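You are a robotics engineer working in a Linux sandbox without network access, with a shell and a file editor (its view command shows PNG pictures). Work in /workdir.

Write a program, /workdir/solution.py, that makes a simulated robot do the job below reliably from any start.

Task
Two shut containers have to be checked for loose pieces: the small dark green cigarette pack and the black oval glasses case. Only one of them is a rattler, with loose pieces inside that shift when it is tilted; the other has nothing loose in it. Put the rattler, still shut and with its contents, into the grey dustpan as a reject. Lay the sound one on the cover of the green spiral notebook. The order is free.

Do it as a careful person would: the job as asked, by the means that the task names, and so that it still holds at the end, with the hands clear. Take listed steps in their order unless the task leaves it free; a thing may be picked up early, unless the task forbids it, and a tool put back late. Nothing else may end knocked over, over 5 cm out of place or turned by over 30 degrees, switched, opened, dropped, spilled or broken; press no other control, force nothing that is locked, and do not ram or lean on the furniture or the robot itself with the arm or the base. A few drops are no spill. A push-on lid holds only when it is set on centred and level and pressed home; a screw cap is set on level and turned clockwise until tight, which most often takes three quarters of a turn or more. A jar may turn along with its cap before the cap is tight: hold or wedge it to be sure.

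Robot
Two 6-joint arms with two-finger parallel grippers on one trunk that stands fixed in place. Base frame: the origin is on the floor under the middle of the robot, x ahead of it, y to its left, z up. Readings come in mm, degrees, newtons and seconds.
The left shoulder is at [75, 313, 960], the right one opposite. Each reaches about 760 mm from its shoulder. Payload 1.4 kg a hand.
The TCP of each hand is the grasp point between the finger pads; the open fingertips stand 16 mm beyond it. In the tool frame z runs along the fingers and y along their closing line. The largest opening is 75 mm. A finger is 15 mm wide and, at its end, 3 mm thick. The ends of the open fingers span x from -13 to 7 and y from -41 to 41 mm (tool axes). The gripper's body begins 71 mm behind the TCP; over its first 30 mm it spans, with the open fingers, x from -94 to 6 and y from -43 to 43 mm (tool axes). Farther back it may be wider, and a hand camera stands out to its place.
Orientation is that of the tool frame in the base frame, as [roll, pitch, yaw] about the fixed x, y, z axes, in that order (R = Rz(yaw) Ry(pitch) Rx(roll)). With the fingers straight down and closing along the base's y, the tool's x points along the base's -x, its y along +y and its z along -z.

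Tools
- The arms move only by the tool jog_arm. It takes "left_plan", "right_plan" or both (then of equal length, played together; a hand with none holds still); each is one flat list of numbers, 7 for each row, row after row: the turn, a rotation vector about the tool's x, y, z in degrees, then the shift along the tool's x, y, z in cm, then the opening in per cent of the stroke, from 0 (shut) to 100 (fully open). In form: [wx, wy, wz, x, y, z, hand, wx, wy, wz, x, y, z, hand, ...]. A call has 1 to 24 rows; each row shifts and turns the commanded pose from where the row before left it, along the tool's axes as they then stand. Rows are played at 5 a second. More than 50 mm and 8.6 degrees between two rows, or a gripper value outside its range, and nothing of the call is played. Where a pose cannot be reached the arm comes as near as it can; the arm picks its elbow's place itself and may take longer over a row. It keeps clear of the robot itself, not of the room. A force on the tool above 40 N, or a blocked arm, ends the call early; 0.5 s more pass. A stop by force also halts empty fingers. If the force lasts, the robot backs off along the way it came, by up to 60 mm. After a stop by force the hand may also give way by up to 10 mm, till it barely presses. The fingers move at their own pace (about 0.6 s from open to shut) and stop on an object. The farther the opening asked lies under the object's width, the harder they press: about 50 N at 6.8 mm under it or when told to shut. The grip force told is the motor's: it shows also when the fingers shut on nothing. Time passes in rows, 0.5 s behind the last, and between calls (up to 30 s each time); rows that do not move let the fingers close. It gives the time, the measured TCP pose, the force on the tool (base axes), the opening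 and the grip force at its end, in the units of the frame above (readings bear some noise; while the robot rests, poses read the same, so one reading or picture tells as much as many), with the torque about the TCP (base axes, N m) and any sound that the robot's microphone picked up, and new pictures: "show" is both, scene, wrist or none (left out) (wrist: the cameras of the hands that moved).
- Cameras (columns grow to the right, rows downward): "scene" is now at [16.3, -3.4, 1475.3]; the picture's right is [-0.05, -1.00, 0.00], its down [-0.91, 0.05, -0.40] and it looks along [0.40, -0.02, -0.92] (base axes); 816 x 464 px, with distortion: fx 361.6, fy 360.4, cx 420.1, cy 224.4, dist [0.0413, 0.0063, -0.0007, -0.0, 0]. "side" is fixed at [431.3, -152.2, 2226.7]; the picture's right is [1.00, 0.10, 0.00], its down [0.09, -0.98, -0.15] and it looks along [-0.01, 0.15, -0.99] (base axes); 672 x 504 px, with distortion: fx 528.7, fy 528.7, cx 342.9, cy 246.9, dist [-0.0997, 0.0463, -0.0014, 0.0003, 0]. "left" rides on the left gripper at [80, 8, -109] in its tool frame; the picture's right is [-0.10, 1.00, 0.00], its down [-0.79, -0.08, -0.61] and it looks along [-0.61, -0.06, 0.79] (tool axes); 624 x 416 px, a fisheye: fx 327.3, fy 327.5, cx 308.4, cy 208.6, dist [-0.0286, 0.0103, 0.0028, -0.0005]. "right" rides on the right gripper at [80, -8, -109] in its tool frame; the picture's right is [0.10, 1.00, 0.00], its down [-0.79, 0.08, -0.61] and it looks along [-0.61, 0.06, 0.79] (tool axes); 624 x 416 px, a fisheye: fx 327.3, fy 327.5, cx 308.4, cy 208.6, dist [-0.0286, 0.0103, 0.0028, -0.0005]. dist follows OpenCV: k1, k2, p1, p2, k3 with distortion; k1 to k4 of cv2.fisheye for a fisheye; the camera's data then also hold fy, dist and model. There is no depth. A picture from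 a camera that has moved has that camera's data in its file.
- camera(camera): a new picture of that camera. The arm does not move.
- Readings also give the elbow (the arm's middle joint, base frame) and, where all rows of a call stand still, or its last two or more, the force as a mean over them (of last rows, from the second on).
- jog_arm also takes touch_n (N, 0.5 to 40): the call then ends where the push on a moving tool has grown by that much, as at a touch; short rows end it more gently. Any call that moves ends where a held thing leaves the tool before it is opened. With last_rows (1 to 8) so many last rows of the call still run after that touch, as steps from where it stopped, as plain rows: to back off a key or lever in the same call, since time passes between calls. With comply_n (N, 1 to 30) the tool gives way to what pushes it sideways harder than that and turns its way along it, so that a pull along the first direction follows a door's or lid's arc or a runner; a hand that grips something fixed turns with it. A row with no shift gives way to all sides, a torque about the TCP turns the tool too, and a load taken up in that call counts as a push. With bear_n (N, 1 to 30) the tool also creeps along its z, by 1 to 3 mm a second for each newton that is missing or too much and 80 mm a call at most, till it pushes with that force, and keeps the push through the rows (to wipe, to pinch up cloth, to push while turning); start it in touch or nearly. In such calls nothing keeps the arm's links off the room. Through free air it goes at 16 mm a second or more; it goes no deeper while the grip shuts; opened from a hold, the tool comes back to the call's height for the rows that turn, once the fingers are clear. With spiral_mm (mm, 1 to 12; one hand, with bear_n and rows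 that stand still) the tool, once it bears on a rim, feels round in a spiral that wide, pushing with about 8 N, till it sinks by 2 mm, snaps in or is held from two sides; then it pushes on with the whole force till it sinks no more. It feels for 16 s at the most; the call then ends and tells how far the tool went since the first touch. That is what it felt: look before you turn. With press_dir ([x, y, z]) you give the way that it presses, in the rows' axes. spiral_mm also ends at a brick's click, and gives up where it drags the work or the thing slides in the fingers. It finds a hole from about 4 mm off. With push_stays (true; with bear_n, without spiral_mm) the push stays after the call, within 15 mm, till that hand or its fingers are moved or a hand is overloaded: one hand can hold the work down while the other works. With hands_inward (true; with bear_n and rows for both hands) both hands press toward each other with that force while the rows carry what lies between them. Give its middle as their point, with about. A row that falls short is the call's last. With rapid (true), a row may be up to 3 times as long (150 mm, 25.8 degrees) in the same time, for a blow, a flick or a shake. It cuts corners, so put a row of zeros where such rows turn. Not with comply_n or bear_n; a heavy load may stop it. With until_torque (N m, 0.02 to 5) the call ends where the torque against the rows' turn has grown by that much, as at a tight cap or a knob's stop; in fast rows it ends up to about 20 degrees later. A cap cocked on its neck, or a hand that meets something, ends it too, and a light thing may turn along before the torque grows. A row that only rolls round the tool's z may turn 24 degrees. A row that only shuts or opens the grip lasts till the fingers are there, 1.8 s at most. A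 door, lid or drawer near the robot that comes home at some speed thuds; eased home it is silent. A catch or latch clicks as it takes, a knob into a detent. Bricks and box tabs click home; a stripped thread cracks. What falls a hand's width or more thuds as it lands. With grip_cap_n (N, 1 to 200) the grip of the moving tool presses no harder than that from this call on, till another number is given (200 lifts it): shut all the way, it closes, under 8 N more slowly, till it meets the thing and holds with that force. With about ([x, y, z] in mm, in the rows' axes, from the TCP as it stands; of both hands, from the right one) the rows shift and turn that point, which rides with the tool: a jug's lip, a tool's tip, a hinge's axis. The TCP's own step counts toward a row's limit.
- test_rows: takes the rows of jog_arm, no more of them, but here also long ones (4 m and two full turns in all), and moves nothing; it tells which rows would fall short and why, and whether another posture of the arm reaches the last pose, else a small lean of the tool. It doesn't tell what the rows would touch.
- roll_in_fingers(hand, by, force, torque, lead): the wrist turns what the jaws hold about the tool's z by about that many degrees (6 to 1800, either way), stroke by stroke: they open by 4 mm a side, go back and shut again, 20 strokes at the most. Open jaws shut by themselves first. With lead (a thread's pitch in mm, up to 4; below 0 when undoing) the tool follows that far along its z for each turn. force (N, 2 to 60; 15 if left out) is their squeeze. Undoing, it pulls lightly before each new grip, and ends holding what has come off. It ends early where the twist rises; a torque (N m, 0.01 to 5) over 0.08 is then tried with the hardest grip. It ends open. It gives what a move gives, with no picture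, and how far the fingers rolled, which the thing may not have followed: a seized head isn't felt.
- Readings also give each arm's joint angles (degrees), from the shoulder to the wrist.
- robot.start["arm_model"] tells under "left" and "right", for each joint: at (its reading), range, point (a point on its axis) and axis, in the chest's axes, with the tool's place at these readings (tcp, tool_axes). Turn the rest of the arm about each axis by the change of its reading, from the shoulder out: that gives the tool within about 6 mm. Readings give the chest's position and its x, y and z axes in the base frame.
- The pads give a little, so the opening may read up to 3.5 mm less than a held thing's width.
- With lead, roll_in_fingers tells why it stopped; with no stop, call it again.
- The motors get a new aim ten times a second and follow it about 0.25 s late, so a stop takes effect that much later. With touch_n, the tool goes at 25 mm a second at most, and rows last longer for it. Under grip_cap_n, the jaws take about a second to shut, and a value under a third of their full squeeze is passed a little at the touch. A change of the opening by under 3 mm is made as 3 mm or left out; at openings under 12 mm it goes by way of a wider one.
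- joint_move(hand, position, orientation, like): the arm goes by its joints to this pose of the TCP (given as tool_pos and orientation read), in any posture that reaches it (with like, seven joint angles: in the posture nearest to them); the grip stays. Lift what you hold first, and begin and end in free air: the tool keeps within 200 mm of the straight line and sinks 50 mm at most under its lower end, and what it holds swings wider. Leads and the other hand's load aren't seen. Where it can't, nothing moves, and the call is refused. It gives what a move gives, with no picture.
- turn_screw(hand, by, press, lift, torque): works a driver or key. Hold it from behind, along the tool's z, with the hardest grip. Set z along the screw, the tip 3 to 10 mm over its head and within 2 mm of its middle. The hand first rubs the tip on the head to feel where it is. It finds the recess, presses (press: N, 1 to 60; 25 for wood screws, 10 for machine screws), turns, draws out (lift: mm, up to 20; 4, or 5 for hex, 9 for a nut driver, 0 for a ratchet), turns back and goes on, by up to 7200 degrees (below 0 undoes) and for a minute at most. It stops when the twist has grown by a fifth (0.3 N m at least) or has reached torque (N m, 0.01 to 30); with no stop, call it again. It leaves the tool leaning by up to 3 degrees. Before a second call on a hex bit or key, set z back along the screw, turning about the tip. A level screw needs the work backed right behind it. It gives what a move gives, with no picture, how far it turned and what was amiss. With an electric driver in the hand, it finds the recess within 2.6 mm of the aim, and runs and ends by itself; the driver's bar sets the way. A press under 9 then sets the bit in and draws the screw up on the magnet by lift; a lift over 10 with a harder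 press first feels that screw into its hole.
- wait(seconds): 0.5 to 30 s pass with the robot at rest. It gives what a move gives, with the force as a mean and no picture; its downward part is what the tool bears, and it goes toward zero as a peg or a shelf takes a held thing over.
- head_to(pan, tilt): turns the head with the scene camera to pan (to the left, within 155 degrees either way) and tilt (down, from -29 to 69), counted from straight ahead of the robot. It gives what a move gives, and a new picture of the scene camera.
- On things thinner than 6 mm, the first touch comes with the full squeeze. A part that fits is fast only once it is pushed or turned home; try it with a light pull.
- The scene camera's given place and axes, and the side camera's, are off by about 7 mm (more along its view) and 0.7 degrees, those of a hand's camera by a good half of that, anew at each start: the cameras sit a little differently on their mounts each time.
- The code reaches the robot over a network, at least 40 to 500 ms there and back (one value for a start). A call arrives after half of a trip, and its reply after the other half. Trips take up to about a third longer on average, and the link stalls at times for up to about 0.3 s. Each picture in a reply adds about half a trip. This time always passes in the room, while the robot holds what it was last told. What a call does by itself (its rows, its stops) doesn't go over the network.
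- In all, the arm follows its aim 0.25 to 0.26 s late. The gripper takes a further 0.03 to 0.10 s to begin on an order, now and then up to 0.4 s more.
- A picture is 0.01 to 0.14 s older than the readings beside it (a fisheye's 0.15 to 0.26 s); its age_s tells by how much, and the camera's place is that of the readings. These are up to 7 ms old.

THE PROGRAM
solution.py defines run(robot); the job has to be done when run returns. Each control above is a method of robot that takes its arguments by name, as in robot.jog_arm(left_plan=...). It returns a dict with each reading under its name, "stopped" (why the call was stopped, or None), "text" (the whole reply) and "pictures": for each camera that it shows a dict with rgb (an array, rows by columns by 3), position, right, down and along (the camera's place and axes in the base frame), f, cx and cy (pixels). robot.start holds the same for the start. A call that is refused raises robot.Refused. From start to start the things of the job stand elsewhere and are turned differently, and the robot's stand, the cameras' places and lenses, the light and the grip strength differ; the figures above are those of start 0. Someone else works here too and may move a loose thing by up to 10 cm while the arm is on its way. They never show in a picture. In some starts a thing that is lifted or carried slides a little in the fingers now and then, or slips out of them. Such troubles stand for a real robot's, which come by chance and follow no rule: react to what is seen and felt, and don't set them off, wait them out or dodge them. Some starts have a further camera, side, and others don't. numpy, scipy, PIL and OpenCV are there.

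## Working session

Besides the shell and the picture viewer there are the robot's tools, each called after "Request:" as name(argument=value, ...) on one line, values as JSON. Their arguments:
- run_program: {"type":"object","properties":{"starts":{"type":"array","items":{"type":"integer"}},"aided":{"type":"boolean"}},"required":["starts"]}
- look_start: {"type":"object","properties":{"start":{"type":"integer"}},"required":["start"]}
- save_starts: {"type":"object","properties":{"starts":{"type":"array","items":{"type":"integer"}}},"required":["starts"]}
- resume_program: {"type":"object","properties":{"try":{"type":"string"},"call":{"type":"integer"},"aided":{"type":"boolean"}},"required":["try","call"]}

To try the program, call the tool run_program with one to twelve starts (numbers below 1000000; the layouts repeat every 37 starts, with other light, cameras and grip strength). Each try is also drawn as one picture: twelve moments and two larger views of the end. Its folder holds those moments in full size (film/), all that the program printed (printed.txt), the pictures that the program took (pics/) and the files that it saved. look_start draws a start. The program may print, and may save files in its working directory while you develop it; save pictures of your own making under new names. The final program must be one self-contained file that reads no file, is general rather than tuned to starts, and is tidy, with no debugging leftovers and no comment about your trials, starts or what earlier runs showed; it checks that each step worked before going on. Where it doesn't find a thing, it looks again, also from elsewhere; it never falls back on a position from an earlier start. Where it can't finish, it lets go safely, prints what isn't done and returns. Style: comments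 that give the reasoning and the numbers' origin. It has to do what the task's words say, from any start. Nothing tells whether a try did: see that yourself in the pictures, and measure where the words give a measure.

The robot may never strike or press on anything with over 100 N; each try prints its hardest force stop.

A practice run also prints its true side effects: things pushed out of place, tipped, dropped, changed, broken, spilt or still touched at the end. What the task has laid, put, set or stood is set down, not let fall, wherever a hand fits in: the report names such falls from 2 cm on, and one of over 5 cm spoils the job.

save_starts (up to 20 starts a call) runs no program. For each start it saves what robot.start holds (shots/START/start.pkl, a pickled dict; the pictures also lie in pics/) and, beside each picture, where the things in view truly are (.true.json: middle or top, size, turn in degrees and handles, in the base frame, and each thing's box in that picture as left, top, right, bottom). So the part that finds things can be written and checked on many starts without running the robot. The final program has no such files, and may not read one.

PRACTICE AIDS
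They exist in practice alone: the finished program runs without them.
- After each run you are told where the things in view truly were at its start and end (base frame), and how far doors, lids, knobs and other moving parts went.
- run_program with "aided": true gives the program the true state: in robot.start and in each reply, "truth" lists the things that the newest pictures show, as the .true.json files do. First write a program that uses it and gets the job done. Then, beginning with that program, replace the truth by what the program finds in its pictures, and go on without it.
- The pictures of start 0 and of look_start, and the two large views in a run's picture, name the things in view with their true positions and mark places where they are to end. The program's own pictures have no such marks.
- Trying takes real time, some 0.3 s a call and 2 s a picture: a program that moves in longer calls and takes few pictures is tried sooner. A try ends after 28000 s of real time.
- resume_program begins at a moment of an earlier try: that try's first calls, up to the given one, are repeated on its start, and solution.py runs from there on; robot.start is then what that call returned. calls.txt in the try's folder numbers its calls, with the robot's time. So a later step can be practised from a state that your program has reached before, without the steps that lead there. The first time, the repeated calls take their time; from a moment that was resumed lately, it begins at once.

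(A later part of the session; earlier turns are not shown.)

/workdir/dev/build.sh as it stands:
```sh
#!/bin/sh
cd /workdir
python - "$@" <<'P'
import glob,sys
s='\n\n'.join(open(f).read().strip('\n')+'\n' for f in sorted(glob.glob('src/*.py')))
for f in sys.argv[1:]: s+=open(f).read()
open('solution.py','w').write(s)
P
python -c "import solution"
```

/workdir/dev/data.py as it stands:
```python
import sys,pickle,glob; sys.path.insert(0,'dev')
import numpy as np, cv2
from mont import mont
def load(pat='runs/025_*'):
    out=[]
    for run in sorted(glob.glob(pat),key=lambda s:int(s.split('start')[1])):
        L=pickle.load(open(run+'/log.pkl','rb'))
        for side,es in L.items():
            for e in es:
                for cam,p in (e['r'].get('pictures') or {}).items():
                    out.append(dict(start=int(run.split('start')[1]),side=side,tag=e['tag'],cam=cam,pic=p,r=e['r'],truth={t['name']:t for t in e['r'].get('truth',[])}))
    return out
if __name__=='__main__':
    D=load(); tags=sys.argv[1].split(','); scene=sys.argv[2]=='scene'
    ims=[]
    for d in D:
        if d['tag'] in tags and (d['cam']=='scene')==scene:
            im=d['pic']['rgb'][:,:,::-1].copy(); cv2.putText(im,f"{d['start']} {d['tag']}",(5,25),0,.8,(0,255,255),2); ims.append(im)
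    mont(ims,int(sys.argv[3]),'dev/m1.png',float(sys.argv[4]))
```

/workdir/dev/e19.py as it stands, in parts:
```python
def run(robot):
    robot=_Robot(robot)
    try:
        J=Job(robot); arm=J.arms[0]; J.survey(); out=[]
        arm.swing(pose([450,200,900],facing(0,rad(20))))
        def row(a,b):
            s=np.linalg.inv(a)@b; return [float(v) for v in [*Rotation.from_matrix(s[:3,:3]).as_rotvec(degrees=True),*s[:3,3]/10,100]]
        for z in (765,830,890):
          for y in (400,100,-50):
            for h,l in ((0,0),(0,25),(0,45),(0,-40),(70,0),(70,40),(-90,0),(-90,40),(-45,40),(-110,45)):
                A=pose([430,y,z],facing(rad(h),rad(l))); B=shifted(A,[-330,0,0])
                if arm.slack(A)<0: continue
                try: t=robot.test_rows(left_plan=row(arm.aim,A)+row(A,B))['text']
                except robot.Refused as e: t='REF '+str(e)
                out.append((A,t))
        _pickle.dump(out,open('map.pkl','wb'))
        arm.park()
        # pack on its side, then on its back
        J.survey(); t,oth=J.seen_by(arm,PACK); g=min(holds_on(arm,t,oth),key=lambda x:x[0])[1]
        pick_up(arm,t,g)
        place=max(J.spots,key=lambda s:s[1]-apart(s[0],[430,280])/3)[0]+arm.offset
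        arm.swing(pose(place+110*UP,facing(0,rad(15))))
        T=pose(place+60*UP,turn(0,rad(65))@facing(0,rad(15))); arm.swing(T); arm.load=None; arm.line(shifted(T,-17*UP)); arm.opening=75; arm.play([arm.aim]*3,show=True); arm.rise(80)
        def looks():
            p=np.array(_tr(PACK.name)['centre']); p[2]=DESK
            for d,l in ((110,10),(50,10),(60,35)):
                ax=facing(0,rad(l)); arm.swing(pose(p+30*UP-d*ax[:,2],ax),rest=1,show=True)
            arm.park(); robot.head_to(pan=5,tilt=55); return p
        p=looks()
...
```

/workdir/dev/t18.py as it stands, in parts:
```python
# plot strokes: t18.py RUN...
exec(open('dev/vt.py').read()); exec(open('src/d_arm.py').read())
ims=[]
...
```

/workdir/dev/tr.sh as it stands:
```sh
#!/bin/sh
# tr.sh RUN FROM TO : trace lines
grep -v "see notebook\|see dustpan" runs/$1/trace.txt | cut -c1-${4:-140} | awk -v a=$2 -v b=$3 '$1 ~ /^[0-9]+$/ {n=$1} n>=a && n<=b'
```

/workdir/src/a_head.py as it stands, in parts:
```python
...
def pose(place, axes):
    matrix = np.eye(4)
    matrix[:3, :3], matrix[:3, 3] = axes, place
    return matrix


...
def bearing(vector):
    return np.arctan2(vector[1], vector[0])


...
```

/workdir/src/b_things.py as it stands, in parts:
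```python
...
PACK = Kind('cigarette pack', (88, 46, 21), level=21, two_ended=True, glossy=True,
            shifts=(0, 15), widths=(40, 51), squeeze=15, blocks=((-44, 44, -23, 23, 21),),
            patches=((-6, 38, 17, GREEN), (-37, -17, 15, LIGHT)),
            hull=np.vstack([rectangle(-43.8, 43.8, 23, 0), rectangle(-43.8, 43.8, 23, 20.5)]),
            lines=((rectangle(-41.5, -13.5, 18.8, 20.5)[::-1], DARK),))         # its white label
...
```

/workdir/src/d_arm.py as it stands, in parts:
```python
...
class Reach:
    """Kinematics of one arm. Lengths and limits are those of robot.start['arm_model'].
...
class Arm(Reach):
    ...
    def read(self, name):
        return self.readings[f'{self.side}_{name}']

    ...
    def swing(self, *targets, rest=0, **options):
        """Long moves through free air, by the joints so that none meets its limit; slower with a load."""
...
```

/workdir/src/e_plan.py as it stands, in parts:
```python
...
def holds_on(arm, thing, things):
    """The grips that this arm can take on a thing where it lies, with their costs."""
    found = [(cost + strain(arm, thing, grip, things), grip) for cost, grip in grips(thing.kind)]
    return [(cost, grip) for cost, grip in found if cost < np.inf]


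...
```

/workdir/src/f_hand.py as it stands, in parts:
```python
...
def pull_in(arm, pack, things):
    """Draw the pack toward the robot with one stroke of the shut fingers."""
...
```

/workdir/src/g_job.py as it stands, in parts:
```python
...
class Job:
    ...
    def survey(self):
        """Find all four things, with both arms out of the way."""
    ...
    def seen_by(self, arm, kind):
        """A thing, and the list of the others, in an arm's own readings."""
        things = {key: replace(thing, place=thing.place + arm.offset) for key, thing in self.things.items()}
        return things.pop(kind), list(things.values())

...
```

```bash
cd /workdir; cat > dev/t19.py <<'E'
exec(open('dev/vt.py').read()); exec(open('src/d_arm.py').read())
import re
M=pickle.load(open('runs/034_start4/map.pkl','rb')); print(M[2][1]); L=Reach('left')
for A,t in M:
    z=A[:3,2]; print(A[1:3,3].round(),'lean %.0f head %.0f'%(np.degrees(np.arccos(-z[2])),np.degrees(bearing(-A[:3,0]))),re.sub(r'\s+',' ',t)[:10],re.findall(r'row (\d): ([^;]*); short by ([\d.]+) mm and ([\d.]+)',t))
E
python dev/t19.py | cut -c1-600 | head -80
```

```text
left hand would fall short: row 2 (row 2: the arm would meet the robot's body; short by 222.0 mm and 0.0 degrees; no clear posture reaches the last pose from here)
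[400. 765.] lean 0 head -0 left hand  [('2', "the arm would meet the robot's body", '75.0', '0.0')]
[400. 765.] lean 25 head -0 left hand  [('2', "the arm would meet the robot's body", '209.0', '0.0')]
[400. 765.] lean 45 head -0 left hand  [('2', "the arm would meet the robot's body", '222.0', '0.0')]
[400. 765.] lean 0 head 70 left hand  [('2', "the arm would meet the robot's body", '125.0', '0.0')]
[400. 765.] lean 40 head 70 left hand  [('2', "the arm would meet the robot's body", '139.0', '0.0')]
[400. 765.] lean 0 head -90 left hand  [('2', "the arm would meet the robot's body", '127.0', '0.0')]
[400. 765.] lean 40 head -45 left hand  [('2', "the arm would meet the robot's body", '140.0', '0.0')]
[100. 765.] lean 0 head -0 left hand  [('2', "the arm would meet the robot's body", '71.0', '0.0')]
[100. 765.] lean 25 head -0 left hand  [('2', "the arm would meet the robot's body", '209.0', '0.0')]
[100. 765.] lean 45 head -0 left hand  [('2', "the arm would meet the robot's body", '222.0', '0.0')]
[100. 765.] lean 0 head 70 left hand  [('2', "the arm would meet the robot's body", '125.0', '0.0')]
[100. 765.] lean 40 head 70 left hand  [('2', 'joint 6 at its end (1 is at the shoulder)', '280.0', '0.0')]
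[100. 765.] lean 0 head -90 left hand  [('2', "the arm would meet the robot's body", '127.0', '0.0')]
[100. 765.] lean 40 head -90 left hand  [('2', "the arm would meet the robot's body", '127.0', '0.0')]
[100. 765.] lean 40 head -45 left hand  [('2', "the arm would meet the robot's body", '176.0', '0.0')]
[100. 765.] lean 45 head -110 left hand  [('2', "the arm would meet the robot's body", '129.0', '0.0')]
[-50. 765.] lean 25 head -0 left hand  [('2', "the arm would meet the robot's body", '209.0', '0.0')]
[-50. 765.] lean 45 head -0 left hand  [('2', "the arm would meet the robot's body", '221.0', '0.0')]
[-50. 765.] lean 0 head 70 left hand  [('2', 'joint 6 at its end (1 is at the shoulder)', '222.0', '0.0')]
[-50. 765.] lean 40 head -90 left hand  [('2', "the arm would meet the robot's body", '127.0', '0.0')]
[-50. 765.] lean 40 head -45 left hand  [('2', "the arm would meet the robot's body", '176.0', '0.0')]
[-50. 765.] lean 45 head -110 left hand  [('2', "the arm would meet the robot's body", '129.0', '0.0')]
[400. 830.] lean 0 head -0 left hand  [('2', "the arm would meet the robot's body", '73.0', '0.0')]
[400. 830.] lean 25 head -0 left hand  [('2', "the arm would meet the robot's body", '86.0', '0.0')]
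[400. 830.] lean 45 head -0 left hand  [('2', "the arm would meet the robot's body", '223.0', '0.0')]
[400. 830.] lean 0 head 70 left hand  [('2', "the arm would meet the robot's body", '115.0', '0.0')]
[400. 830.] lean 40 head 70 left hand  [('2', "the arm would meet the robot's body", '131.0', '0.0')]
[400. 830.] lean 0 head -90 left hand  [('2', "the arm would meet the robot's body", '115.0', '0.0')]
[400. 830.] lean 40 head -45 left hand  [('2', "the arm would meet the robot's body", '129.0', '0.0')]
[100. 830.] lean 0 head -0 left hand  [('2', "the arm would meet the robot's body", '71.0', '0.0')]
[100. 830.] lean 25 head -0 left hand  [('2', "the arm would meet the robot's body", '84.0', '0.0')]
[100. 830.] lean 45 head -0 left hand  [('2', "the arm would meet the robot's body", '224.0', '0.0')]
[100. 830.] lean 0 head 70 left hand  [('2', "the arm would meet the robot's body", '115.0', '0.0')]
[100. 830.] lean 40 head 70 left hand  [('2', 'joint 6 at its end (1 is at the shoulder)', '280.0', '0.0')]
[100. 830.] lean 0 head -90 left hand  [('2', "the arm would meet the robot's body", '115.0', '0.0')]
[100. 830.] lean 40 head -90 left hand  [('2', "the arm would meet the robot's body", '120.0', '0.0')]
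[100. 830.] lean 40 head -45 left hand  [('2', "the arm would meet the robot's body", '174.0', '0.0')]
[100. 830.] lean 45 head -110 left hand  [('2', "the arm would meet the robot's body", '111.0', '0.0')]
[-50. 830.] lean 25 head -0 left hand  [('2', "the arm would meet the robot's body", '84.0', '0.0')]
[-50. 830.] lean 45 head -0 left hand  [('2', "the arm would meet the robot's body", '222.0', '0.0')]
[-50. 830.] lean 0 head 70 left hand  [('2', 'joint 6 at its end (1 is at the shoulder)', '222.0', '0.0')]
[-50. 830.] lean 40 head -90 left hand  [('2', "the arm would meet the robot's body", '120.0', '0.0')]
[-50. 830.] lean 40 head -45 left hand  [('2', "the arm would meet the robot's body", '174.0', '0.0')]
[-50. 830.] lean 45 head -110 left hand  [('2', "the arm would meet the robot's body", '111.0', '0.0')]
[400. 890.] lean 0 head -0 left hand  [('2', "the arm would meet the robot's body", '25.0', '0.0')]
[400. 890.] lean 25 head -0 left hand  [('2', "the arm would meet the robot's body", '47.0', '0.0')]
[400. 890.] lean 45 head -0 left hand  [('2', "the arm would meet the robot's body", '47.0', '0.0')]
[400. 890.] lean 0 head 70 left hand  [('2', "the arm would meet the robot's body", '57.0', '0.0')]
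[400. 890.] lean 40 head 70 left hand  [('2', "the arm would meet the robot's body", '79.0', '0.0')]
[400. 890.] lean 0 head -90 left hand  [('2', "the arm would meet the robot's body", '91.0', '0.0')]
[400. 890.] lean 40 head -45 left hand  [('2', 'joint 6 at its end (1 is at the shoulder)', '76.0', '0.0')]
[100. 890.] lean 0 head -0 every row  []
[100. 890.] lean 25 head -0 every row  []
[100. 890.] lean 45 head -0 left hand  [('2', "the arm would meet the robot's body", '10.0', '0.0')]
[100. 890.] lean 0 head 70 left hand  [('2', 'joint 6 at its end (1 is at the shoulder)', '87.0', '0.0')]
[100. 890.] lean 0 head -90 every row  []
[100. 890.] lean 40 head -90 left hand  [('2', "the arm would meet the robot's body", '8.0', '0.0')]
[100. 890.] lean 40 head -45 every row  []
[100. 890.] lean 45 head -110 every row  []
[-50. 890.] lean 25 head -0 every row  []
[-50. 890.] lean 45 head -0 left hand  [('2', "the arm would meet the robot's body", '19.0', '0.0')]
[-50. 890.] lean 0 head 70 left hand  [('2', 'joint 6 at its end (1 is at the shoulder)', '222.0', '0.0')]
[-50. 890.] lean 40 head -90 every row  []
[-50. 890.] lean 40 head -45 every row  []
[-50. 890.] lean 45 head -110 every row  []
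```

```bash
cd /workdir
python - <<'E'
s=open('dev/e19.py').read()
a=s.index("        arm.swing(pose([450,200,900]"); b=s.index("        # pack on its side")
s=s[:a]+s[b:]
s=s.replace("J.survey(); t,oth=J.seen_by(arm,PACK); g=","t,oth=J.seen_by(arm,PACK)\n        while not holds_on(arm,t,oth): pull_in(arm,t,oth); J.survey(); t,oth=J.seen_by(arm,PACK)\n        g=")
open('dev/e19.py','w').write(s)
E
dev/build.sh dev/tail.py dev/e19.py
```

```text
(no output)
```

Request:
run_program(starts=[4,12], aided=true)

```text
start 4: the program ran to its end; ended at 145 s after 67 calls; force stops 0; side effects: cigarette pack was dropped, not set down; cigarette pack was let fall 8 cm into its place; picture: runs/035_start4/film.png
truly, at the start (base frame, mm): cigarette pack middle [605.0, 359.0, 753.0], turned 8.0 degrees; dustpan middle [423.0, -318.0, 775.0], turned 90.0 degrees; glasses case middle [423.0, 198.0, 763.0], turned 177.0 degrees; notebook middle [530.0, 70.0, 749.0], turned 90.0 degrees; cigarette pack lid middle [599.0, 400.0, 756.0], turned to -0.0 degrees (shut 0.0, open 150.0); cover of the yellow paperback book middle [648.0, -112.0, 775.0], turned to -0.0 degrees (shut 0.0, open 180.0); front half of the yellow paperback book middle [648.0, -112.0, 772.0], turned to -0.0 degrees (shut 0.0, open 180.0)
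truly, at the end (base frame, mm): cigarette pack middle [344.0, -12.0, 753.0], turned 93.0 degrees; dustpan middle [423.0, -318.0, 775.0], turned 90.0 degrees; glasses case middle [423.0, 198.0, 763.0], turned 177.0 degrees; notebook middle [530.0, 70.0, 749.0], turned 90.0 degrees; cover of the yellow paperback book middle [648.0, -112.0, 775.0], turned to -0.0 degrees (shut 0.0, open 180.0); front half of the yellow paperback book middle [648.0, -112.0, 772.0], turned to -0.0 degrees (shut 0.0, open 180.0); yellow paperback book middle [648.0, -112.0, 765.0], turned -94.0 degrees; cover of the blue paperback book middle [650.0, -115.0, 760.0], turned to -0.0 degrees (shut 0.0, open 180.0); front half of the blue paperback book middle [650.0, -115.0, 756.0], turned to -0.0 degrees (shut 0.0, open 180.0); blue paperback book middle [650.0, -115.0, 747.0], turned -86.0 degrees; book middle [885.0, -335.0, 857.0], turned -90.0 degrees; wooden book rack middle [895.0, -260.0, 808.0], turned 0.0 degrees; index card middle [590.0, -390.0, 745.0], its own corners [[554.0, -325.0, 744.0], [550.0, -452.0, 743.0], [626.0, -455.0, 743.0], [630.0, -328.0, 744.0]], 100% lying open
truly, parts that move: cigarette pack lid turns from 0 (shut) to 150 (open) degrees: -0 at the start, -0 to -0 on the way, -0 at the end; cover of the yellow paperback book turns from 0 (shut) to 180 (open) degrees: -0 at the start, -0 to -0 on the way, -0 at the end; front half of the yellow paperback book turns from 0 (shut) to 180 (open) degrees: -0 at the start, -0 to -0 on the way, -0 at the end; cover of the pale pink paperback book turns from 0 (shut) to 180 (open) degrees: -0 at the start, -0 to -0 on the way, -0 at the end; front half of the pale pink paperback book turns from 0 (shut) to 180 (open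) degrees: -0 at the start, -0 to -0 on the way, -0 at the end; cover of the white paperback book turns from 0 (shut) to 180 (open) degrees: -0 at the start, -0 to -0 on the way, -0 at the end; front half of the white paperback book turns from 0 (shut) to 180 (open) degrees: -0 at the start, -0 to -0 on the way, -0 at the end; cover of the black paperback book turns from 0 (shut) to 180 (open) degrees: -0 at the start, -0 to -0 on the way, -0 at the end

start 12: the program ran to its end; ended at 110 s after 58 calls; force stops 0; side effects: cigarette pack was let fall 3 cm into its place; picture: runs/035_start12/film.png
truly, at the start (base frame, mm): cigarette pack middle [560.0, 356.0, 753.0], turned -155.0 degrees; dustpan middle [395.0, -313.0, 775.0], turned 85.0 degrees; glasses case middle [351.0, 252.0, 763.0], turned -106.0 degrees; notebook middle [548.0, 146.0, 749.0], turned 81.0 degrees; cover of the yellow paperback book middle [648.0, -62.0, 775.0], turned to -0.0 degrees (shut 0.0, open 180.0); front half of the yellow paperback book middle [648.0, -62.0, 772.0], turned to -0.0 degrees (shut 0.0, open 180.0); yellow paperback book middle [648.0, -62.0, 765.0], turned -94.0 degrees; cover of the blue paperback book middle [650.0, -65.0, 760.0], turned to -0.0 degrees (shut 0.0, open 180.0)
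truly, at the end (base frame, mm): cigarette pack middle [462.0, 326.0, 753.0], turned -99.0 degrees; dustpan middle [395.0, -313.0, 775.0], turned 85.0 degrees; glasses case middle [351.0, 252.0, 763.0], turned -106.0 degrees; notebook middle [548.0, 146.0, 749.0], turned 81.0 degrees; cigarette pack lid middle [503.0, 319.0, 756.0], turned to 0.0 degrees (shut 0.0, open 150.0); cover of the white paperback book middle [990.0, 558.0, 754.0], turned to -0.0 degrees (shut 0.0, open 180.0); front half of the white paperback book middle [990.0, 558.0, 751.0], turned to -0.0 degrees (shut 0.0, open 180.0); white paperback book middle [990.0, 558.0, 746.0], turned -23.0 degrees; cover of the pale pink paperback book middle [873.0, 689.0, 751.0], turned to -0.0 degrees (shut 0.0, open 180.0); front half of the pale pink paperback book middle [873.0, 689.0, 749.0], turned to -0.0 degrees (shut 0.0, open 180.0); pale pink paperback book middle [874.0, 689.0, 745.0], turned -41.0 degrees; cover of the yellow paperback book middle [648.0, -62.0, 775.0], turned to -0.0 degrees (shut 0.0, open 180.0); front half of the yellow paperback book middle [648.0, -62.0, 772.0], turned to -0.0 degrees (shut 0.0, open 180.0); yellow paperback book middle [648.0, -62.0, 765.0], turned -94.0 degrees; cover of the blue paperback book middle [650.0, -65.0, 760.0], turned to -0.0 degrees (shut 0.0, open 180.0); front half of the blue paperback book middle [650.0, -65.0, 756.0], turned to -0.0 degrees (shut 0.0, open 180.0)
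truly, parts that move: cover of the yellow paperback book turns from 0 (shut) to 180 (open) degrees: -0 at the start, -0 to -0 on the way, -0 at the end; front half of the yellow paperback book turns from 0 (shut) to 180 (open) degrees: -0 at the start, -0 to -0 on the way, -0 at the end; cover of the blue paperback book turns from 0 (shut) to 180 (open) degrees: -0 at the start, -0 to -0 on the way, -0 at the end; cigarette pack lid turns from 0 (shut) to 150 (open) degrees: -0 at the start, -0 to 0.4 on the way, 0 at the end; front half of the blue paperback book turns from 0 (shut) to 180 (open) degrees: -0 at the start, -0 to -0 on the way, -0 at the end; cover of the white paperback book turns from 0 (shut) to 180 (open) degrees: -0 at the start, -0 to -0 on the way, -0 at the end; front half of the white paperback book turns from 0 (shut) to 180 (open) degrees: -0 at the start, -0 to -0 on the way, -0 at the end; cover of the pale pink paperback book turns from 0 (shut) to 180 (open) degrees: -0 at the start, -0 to -0 on the way, -0 at the end
```

```bash
cd /workdir; dev/tr.sh 035_start4 8 100 | grep -v "see \|==" | cut -c1-110; dev/tr.sh 035_start12 8 40 | grep -v "see \|==" | cut -c1-110
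```

```text
8 l t17.4 n3 at[602 364 772] err[6 1 2] e84 F[7 1 -2] w0.0 g46 T[577 355 753] t0  
9 l t19.7 n7 at[595 363 880] err[-1 -1 -11] e75 F[5 1 -3] w0.0 g46 T[576 354 753] t0  
10 l t22.5 n10 at[148 571 1003] err[1 3 -0] e87 F[2 3 1] w75.0 g0 T[576 354 753] t0  
12 l t28.5 n13 at[557 375 877] err[0 -2 5] e39 F[-8 0 0] w75.0 g0 T[576 354 753] t0  
13 l t30.5 n4 at[571 364 824] err[0 -0 4] e38 F[-8 0 -0] w75.0 g0 T[576 354 753] t0  
14 l t32.4 n3 at[580 359 800] err[3 1 10] e39 F[1 -0 2] w75.0 g0 T[576 354 753] t0  
15 l t34.7 n5 at[578 359 765] err[4 1 8] e41 F[8 1 1] w75.0 g0 T[576 354 753] t0  
16 l t38.2 n3 at[578 359 763] err[5 1 6] e39 F[8 -0 2] w45.2 g13 T[577 355 754] t0  
17 l t39.8 n4 at[560 359 843] err[-2 2 -9] e37 F[2 -0 -2] w45.2 g14 T[559 354 832] t2  
18 l t42.9 n11 at[387 -76 849] err[-2 1 -7] e52 F[5 -6 0] w45.2 g13 T[395 -69 838] t11  
19 l t44.3 n8 at[332 -23 838] err[53 -73 33] e45 F[5 -6 0] w45.2 g14 T[341 -13 828] t26  
20 l t45.3 n9 at[332 -22 838] err[-57 54 50] e45 F[-4 8 -1] w45.2 g14 T[341 -14 828] t26  
21 l t47.1 n3 at[333 -24 839] err[-56 53 50] e45 F[2 -2 1] w75.0 g0 T[344 -12 753] t0  
22 l t50.1 n10 at[208 116 821] err[-70 66 -47] e118 F[2 -3 -2] w75.0 g0 T[344 -12 753] t0  
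23 l t52.4 n7 at[262 80 868] err[-63 92 -13] e146 F[2 -2 -1] w75.0 g0 T[344 -12 753] t0  
24 l t54.0 n3 at[270 45 823] err[-66 57 1] e145 F[-2 2 0] w75.0 g0 T[344 -12 753] t0  
25 l t55.4 n4 at[252 40 824] err[-58 52 2] e160 F[3 -1 0] w75.0 g0 T[344 -12 753] t0  
26 l t56.6 n14 at[254 42 825] err[107 -526 -179] e160 F[-0 -2 0] w75.0 g0 T[344 -12 753] t0  
28 l t60.7 n14 at[182 -330 947] err[-162 -318 84] e26 F[1 -9 1] w75.0 g0 T[344 -12 753] t0  
30 l t65.7 n37 at[295 -263 892] err[-131 -568 185] e18 F[-2 5 2] w75.0 g0 T[344 -12 753] t0  
31 l t67.9 n7 at[338 -228 867] err[-88 -588 160] e42 F[0 -1 -1] w75.0 g0 T[344 -12 753] t0  
32 l t69.8 n5 at[303 -165 903] err[-122 -525 116] e76 F[6 -8 0] w75.0 g0 T[344 -12 753] t0  
33 l t71.4 n9 at[123 -248 972] err[-202 -236 91] e80 F[-1 -8 2] w75.0 g0 T[344 -12 753] t0  
34 l t72.7 n3 at[123 -247 971] err[-213 -235 149] e80 F[-1 -3 1] w75.0 g0 T[344 -12 753] t0  
35 l t73.9 n4 at[123 -247 970] err[-187 -235 147] e81 F[-0 -3 2] w75.0 g0 T[344 -12 753] t0  
36 l t77.7 n14 at[237 372 933] err[90 -196 -71] e125 F[-1 -1 1] w75.0 g0 T[344 -12 753] t0  
reach 36 66 -13 90 762.0
38 l t83.8 n15 at[660 -165 1085] err[-107 -468 255] e30 F[2 -3 2] w8.1 g0 T[344 -12 753] t0  
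39 l t85.1 n6 at[665 -168 1080] err[-142 -471 290] e21 F[-4 4 -0] w0.0 g0 T[344 -12 753] t0  
40 l t86.9 n4 at[678 -146 1055] err[-126 -474 265] e34 F[8 -6 -0] w0.0 g0 T[344 -12 753] t0  
41 l t88.7 n5 at[653 -119 1035] err[-113 -462 245] e63 F[10 -8 -1] w0.0 g0 T[344 -12 753] t0  
42 l t90.2 n3 at[644 -100 1086] err[-123 -442 246] e68 F[7 -6 0] w0.0 g0 T[344 -12 753] t0  
reach 36 66 13 -90 762.0
43 l t94.0 n15 at[622 -136 1098] err[-145 -434 268] e64 F[-4 4 0] w0.0 g0 T[344 -12 753] t0  
44 l t96.0 n6 at[664 -169 1082] err[-143 -466 292] e26 F[-10 9 0] w0.0 g0 T[344 -12 753] t0  
45 l t97.8 n4 at[675 -149 1056] err[-129 -472 267] e36 F[9 -8 1] w0.0 g0 T[344 -12 753] t0  
46 l t99.7 n5 at[650 -123 1036] err[-116 -461 246] e63 F[8 -8 -1] w0.0 g0 T[344 -12 753] t0  
47 l t101.1 n3 at[641 -104 1087] err[-126 -441 247] e68 F[7 -5 -0] w0.0 g0 T[344 -12 753] t0  
reach 33 68 -13 90 766.0
48 l t104.9 n15 at[628 -132 1096] err[-142 -434 267] e63 F[-5 5 -1] w0.0 g0 T[344 -12 753] t0  
49 l t107.0 n6 at[669 -165 1081] err[-141 -468 291] e17 F[-2 1 1] w0.0 g0 T[344 -12 753] t0  
50 l t108.8 n4 at[681 -147 1054] err[-127 -475 265] e32 F[14 -11 -1] w0.0 g0 T[344 -12 753] t0  
51 l t110.6 n5 at[657 -120 1036] err[-114 -463 247] e62 F[7 -7 -1] w0.0 g0 T[344 -12 753] t0  
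52 l t112.1 n3 at[647 -101 1086] err[-123 -443 247] e67 F[4 -4 -1] w0.0 g0 T[344 -12 753] t0  
reach 33 68 13 -90 766.0
53 l t116.0 n15 at[625 -138 1098] err[-146 -435 269] e63 F[-5 5 -1] w0.0 g0 T[344 -12 753] t0  
54 l t118.0 n6 at[666 -170 1083] err[-144 -467 294] e21 F[-8 5 0] w0.0 g0 T[344 -12 753] t0  
55 l t119.8 n4 at[677 -152 1057] err[-130 -474 268] e33 F[14 -11 -0] w0.0 g0 T[344 -12 753] t0  
56 l t121.7 n5 at[654 -124 1038] err[-116 -462 248] e62 F[8 -7 -0] w0.0 g0 T[344 -12 753] t0  
57 l t123.1 n3 at[645 -105 1089] err[-126 -443 250] e66 F[8 -7 -1] w0.0 g0 T[344 -12 753] t0  
reach 30 68 -13 90 768.0
58 l t126.9 n15 at[630 -132 1097] err[-143 -435 268] e62 F[-6 5 0] w0.0 g0 T[344 -12 753] t0  
59 l t129.0 n6 at[670 -164 1083] err[-142 -467 293] e16 F[-3 2 2] w0.0 g0 T[344 -12 753] t0  
60 l t130.8 n4 at[682 -147 1057] err[-128 -475 268] e30 F[13 -11 -1] w0.0 g0 T[344 -12 753] t0  
61 l t132.7 n5 at[658 -121 1037] err[-115 -463 248] e61 F[11 -10 -2] w0.0 g0 T[344 -12 753] t0  
62 l t134.2 n3 at[649 -101 1088] err[-124 -444 248] e66 F[8 -7 -0] w0.0 g0 T[344 -12 753] t0  
reach 30 68 13 -90 768.0
63 l t138.1 n15 at[626 -138 1101] err[-147 -435 272] e62 F[-3 3 1] w0.0 g0 T[344 -12 753] t0  
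64 l t140.1 n6 at[666 -170 1085] err[-146 -468 295] e18 F[-4 4 0] w0.0 g0 T[344 -12 753] t0  
65 l t142.0 n4 at[680 -151 1058] err[-130 -474 269] e31 F[10 -8 -1] w0.0 g0 T[344 -12 753] t0  
66 l t143.8 n5 at[656 -125 1039] err[-116 -462 250] e61 F[8 -6 -1] w0.0 g0 T[344 -12 753] t0  
67 l t145.3 n3 at[646 -106 1091] err[-127 -443 252] e66 F[8 -7 -2] w0.0 g0 T[344 -12 753] t0  
8 l t18.0 n3 at[564 350 762] err[2 0 5] e52 F[6 -0 1] w45.6 g15 T[560 356 754] t0  
9 l t19.4 n4 at[563 350 856] err[1 1 4] e37 F[-11 -1 -0] w45.6 g15 T[560 356 848] t0  
10 l t21.4 n7 at[463 296 855] err[2 1 -2] e95 F[6 1 0] w45.6 g15 T[456 298 847] t5  
11 l t23.6 n8 at[460 295 810] err[-1 0 3] e83 F[-3 2 2] w45.6 g15 T[458 307 806] t65  
12 l t24.4 n1 at[460 295 794] err[-1 0 3] e83 F[-1 1 2] w45.6 g15 T[458 307 790] t65  
13 l t25.8 n3 at[460 295 793] err[-1 1 3] e82 F[-4 1 1] w74.9 g0 T[462 326 753] t0  
14 l t27.4 n5 at[460 296 863] err[-2 1 -8] e80 F[2 0 -4] w74.9 g0 T[462 326 753] t0  
15 l t29.6 n8 at[442 326 877] err[-0 0 -4] e92 F[4 0 1] w74.9 g0 T[462 326 753] t0  
16 l t30.8 n3 at[453 326 832] err[-0 0 9] e96 F[-0 -1 2] w74.9 g0 T[462 326 753] t0  
17 l t32.2 n4 at[427 326 824] err[-0 -0 2] e132 F[4 -0 -1] w74.9 g0 T[462 326 753] t0  
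18 l t34.5 n8 at[147 567 1002] err[-0 -0 -1] e87 F[-0 -0 -3] w74.9 g0 T[462 326 753] t0  
20 l t38.0 n9 at[462 324 868] err[0 -2 5] e88 F[-5 -0 0] w74.9 g0 T[462 326 753] t0  
21 l t40.2 n8 at[464 327 793] err[2 -2 6] e95 F[0 -0 4] w74.9 g0 T[462 326 753] t0  
22 l t42.2 n7 at[462 384 790] err[1 1 3] e93 F[-7 -2 1] w74.9 g0 T[462 326 753] t0  
23 l t43.8 n5 at[459 383 859] err[-3 -0 -8] e85 F[0 -1 -2] w74.9 g0 T[462 326 753] t0  
24 l t45.0 n3 at[442 323 880] err[-1 -3 -1] e92 F[2 -0 -0] w74.9 g0 T[462 326 753] t0  
25 l t46.2 n3 at[453 326 828] err[-0 0 6] e96 F[2 -0 2] w74.9 g0 T[462 326 753] t0  
26 l t47.7 n4 at[425 326 820] err[-3 -0 -2] e133 F[4 1 -2] w74.9 g0 T[462 326 753] t0  
27 l t49.9 n8 at[148 567 999] err[2 -1 -5] e88 F[0 -0 -2] w74.9 g0 T[462 326 753] t0  
reach 36 66 -13 90 762.0
29 l t55.2 n15 at[765 300 834] err[-2 -2 4] e68 F[-6 0 -0] w14.8 g0 T[462 326 753] t0  
30 l t57.0 n6 at[806 301 794] err[-1 -1 4] e38 F[-17 0 4] w0.0 g0 T[462 326 753] t0  
31 l t58.5 n4 at[801 325 782] err[-3 -3 -8] e39 F[8 0 -3] w0.0 g0 T[462 326 753] t0  
32 l t60.1 n5 at[762 342 778] err[-4 -1 -12] e64 F[8 -0 -5] w0.0 g0 T[462 326 753] t0  
33 l t61.2 n3 at[767 343 830] err[-0 0 -10] e65 F[8 -0 -4] w0.0 g0 T[462 326 753] t0  
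reach 36 66 13 -90 762.0
34 l t64.9 n15 at[766 299 836] err[-1 1 6] e67 F[-4 1 2] w0.0 g0 T[462 326 753] t0  
35 l t66.8 n6 at[807 299 800] err[0 2 10] e38 F[-18 0 5] w0.0 g0 T[462 326 753] t0  
36 l t68.2 n4 at[800 321 783] err[-4 -1 -7] e40 F[3 1 -2] w0.0 g0 T[462 326 753] t0  
37 l t69.8 n5 at[763 336 778] err[-4 -1 -12] e64 F[13 0 -6] w0.0 g0 T[462 326 753] t0  
38 l t71.0 n3 at[766 336 833] err[-1 -1 -7] e66 F[12 2 -6] w0.0 g0 T[462 326 753] t0  
reach 33 68 -13 90 766.0
39 l t74.6 n15 at[769 306 833] err[-2 4 4] e67 F[-7 1 3] w0.0 g0 T[462 326 753] t0  
40 l t76.4 n6 at[808 305 792] err[-2 3 3] e37 F[-16 -0 4] w0.0 g0 T[462 326 753] t0  
```

```bash
cd /workdir; ls; ls src dev; wc -l src/*; cat dev/build.sh; cat src/a_head.py src/b_things.py
```

```text
dev
pics
runs
shots
solution.py
src
start0
dev:
a1.py
a2.py
a3.py
a4.py
a5.py
a6.py
avg.py
build.sh
cam0.py
data.py
e10.py
e11.py
e12.py
e13.py
e14.py
e15.py
e16.py
e17.py
e18.py
e19.py
e2.py
e3.py
e4.py
e5.py
e6.py
e7.py
e8.py
e9.py
fake.py
fing.py
held.py
kin.py
lay.py
lib0.py
lp.py
m1.png
m2.png
m3.py
m_004_start17.png
m_004_start9.png
mont.py
ortho2.py
ortho_all.py
ov.py
pics.py
plot.py
sub.py
summ.py
t1.py
t10.py
t11.py
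t12.py
t13.py
t14.py
t15.py
t16.py
t17.py
t18.py
t19.py
t2.py
t3.py
t4.py
t5.py
t6.py
t7.py
t8.py
t9.py
tail.py
tr.sh
vt.py

src:
a_head.py
b_things.py
c_vision.py
d_arm.py
e_plan.py
f_hand.py
g_job.py
   68 src/a_head.py
   84 src/b_things.py
  294 src/c_vision.py
  207 src/d_arm.py
  198 src/e_plan.py
  178 src/f_hand.py
  198 src/g_job.py
 1227 total
#!/bin/sh
cd /workdir
python - "$@" <<'P'
import glob,sys
s='\n\n'.join(open(f).read().strip('\n')+'\n' for f in sorted(glob.glob('src/*.py')))
for f in sys.argv[1:]: s+=open(f).read()
open('solution.py','w').write(s)
P
python -c "import solution"
"""Check two shut containers for loose pieces and sort them.

Lengths are in mm, angles in radians and places in the robot's base frame, unless a comment says
otherwise. A pose is a 4 x 4 matrix.
"""
from dataclasses import dataclass, replace

import cv2
import numpy as np
from scipy.spatial.transform import Rotation

rad = np.radians
UP = np.array([0.0, 0.0, 1.0])
DESK = 743.0        # height of the desk and of the round top beside it
CARRY = 80.0        # height at which things are carried: low, but over the dustpan's 64 mm when the arm sags


# ---------------------------------------------------------------------------------- geometry

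def turn(axis, angle):
    """Rotation matrix about the x, y or z axis (0, 1 or 2)."""
    c, s = np.cos(angle), np.sin(angle)
    i, j = (axis + 1) % 3, (axis + 2) % 3
    matrix = np.eye(3)
    matrix[i, i], matrix[i, j], matrix[j, i], matrix[j, j] = c, -s, s, c
    return matrix


def pose(place, axes):
    matrix = np.eye(4)
    matrix[:3, :3], matrix[:3, 3] = axes, place
    return matrix


def apply(frame, points):
    return np.asarray(points, float) @ frame[:3, :3].T + frame[:3, 3]


def shifted(frame, step):
    return pose(frame[:3, 3] + step, frame[:3, :3])


def wrap(angle):
    return (angle + np.pi) % (2 * np.pi) - np.pi


def bearing(vector):
    return np.arctan2(vector[1], vector[0])


def apart(a, b):
    """Distance of two places, seen from above."""
    return float(np.hypot(a[0] - b[0], a[1] - b[1]))


def rectangle(x0, x1, half_width, z):
    """Closed loop that runs anticlockwise, seen from above."""
    return np.array([[x0, -half_width, z], [x1, -half_width, z], [x1, half_width, z],
                     [x0, half_width, z], [x0, -half_width, z]], float)


def along(line, count):
    """That many evenly spaced points on a polyline."""
    run = np.r_[0, np.cumsum(np.linalg.norm(np.diff(line, axis=0), axis=1))]
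    at = np.linspace(0, run[-1], count)
    return np.stack([np.interp(at, run, line[:, k]) for k in range(line.shape[1])], axis=1)


# ------------------------------------------------------------------------------------ things

# The colour of a patch, or what an edge has more of on its left side. ANY is a step either way.
DARK, GREEN, LIGHT, ANY = range(4)


@dataclass(frozen=True, eq=False)
class Kind:
    """Shape of a thing, measured in close pictures.

    Its x runs along its length, and its origin lies under its middle.
    """
    name: str
    size: tuple
    hull: np.ndarray = None     # points of a dark convex body, whose silhouette is looked for
    lines: tuple = ()           # (polyline, DARK / GREEN / ANY) of further edges
    patches: tuple = ()         # (x from, x to, half width, colour) of plain parts of its top
    level: float = 0.0          # height at which most of its edges lie
    two_ended: bool = False     # whether its two ends look different
    glossy: bool = False        # whether its sides can mirror the desk, so that only its top shows
    shifts: tuple = ()          # how far from its middle it can be gripped, the best first
    widths: tuple = ()          # the least and the most that the fingers read in a square grip
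    squeeze: float = 0.0        # force of the grip, in N
    blocks: tuple = ()          # (x from, x to, y from, y to, top) of boxes that a hand must keep out of
    bed: tuple = None           # (x from, x to, half width, height) of the area on which things are laid

    def spots(self):
        """For each patch, 16 points spread over it, and its colour."""
        return [(np.array([[x, y, self.level] for x in np.linspace(x0, x1, 4) for y in np.linspace(-half, half, 4)]),
                 colour) for x0, x1, half, colour in self.patches]


def rounded_body(length, width, height, plan, section):
    """Points on a superellipsoid; the two exponents tell how square its plan and section are."""
    def power(value, exponent):
        return np.sign(value) * np.abs(value) ** (2 / exponent)
    around, up = np.meshgrid((np.arange(64) + 0.5) * np.pi / 32, np.linspace(-1.57, 1.57, 21))
    inset = width / 2 * (1 - power(np.cos(up), section))
    end = 0.62 * width - inset
    x = np.sign(np.cos(around)) * (length / 2 - 0.62 * width) + end * power(np.cos(around), plan)
    y = (width / 2 - inset) * power(np.sin(around), plan)
    return np.stack([x, y, height / 2 * (1 + power(np.sin(up), section))], axis=-1).reshape(-1, 3)


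def strap_reach(x):
    """How far from the case's axis its stiff strap stands out; it arches along one side, at half height."""
    return 42 - 0.0046 * x ** 2


# A carton takes only a light grip; 15 N is still some 70 times its weight.
PACK = Kind('cigarette pack', (88, 46, 21), level=21, two_ended=True, glossy=True,
            shifts=(0, 15), widths=(40, 51), squeeze=15, blocks=((-44, 44, -23, 23, 21),),
            patches=((-6, 38, 17, GREEN), (-37, -17, 15, LIGHT)),
            hull=np.vstack([rectangle(-43.8, 43.8, 23, 0), rectangle(-43.8, 43.8, 23, 20.5)]),
            lines=((rectangle(-41.5, -13.5, 18.8, 20.5)[::-1], DARK),))         # its white label
# A finger between the case and its strap would wedge there, so the grip goes round both. At the middle
# the two nearly fill the open fingers, and beyond 45 mm the case's end tapers.
CASE = Kind('glasses case', (159, 61, 39), patches=((-60, 60, 20, DARK),), level=20,
            shifts=(34, 42), widths=(61.5, 73.5), squeeze=25,
            hull=rounded_body(159, 61, 38.5, 2.4, 2.6), blocks=((-80, 80, -31, 31, 40),))
NOTEBOOK = Kind('notebook', (210, 152, 13), patches=((-90, 90, 60, GREEN),), level=12,
                lines=((rectangle(-105, 105, 75, 12), GREEN),),
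                blocks=((-105, 105, -77, 77, 13),), bed=(-105, 105, 72, 13))
DUSTPAN = Kind('dustpan', (214, 244, 64), patches=((73, 96, 100, DARK),), level=2, two_ended=True, lines=(
    (rectangle(62, 107, 120, 2), DARK),                                                         # rubber lip
    (np.array([[97, 121, 3], [-103, 121, 50], [-103, -121, 50], [97, -121, 3]], float), ANY),   # walls' tops
    *((np.array([[50, y, 0], [-68, y, 0]], float), ANY) for y in (121, -121)),                  # side walls' feet
    *((np.array([[-125, y, 46], [-220, y, 52]], float), ANY) for y in (11, -11))),              # handle
    blocks=((-110, -100, -122, 122, 64), (-238, -100, -15, 15, 64),
            *((-110, x, y - 4, y + 4, top) for y in (121, -121) for x, top in ((-40, 55), (30, 38), (100, 20)))),
    bed=(-100, 62, 117, 2))


@dataclass(frozen=True, eq=False)
class Thing:
    kind: Kind
    place: np.ndarray
    yaw: float

    @property
    def frame(self):
        return pose(self.place, turn(2, self.yaw))
```

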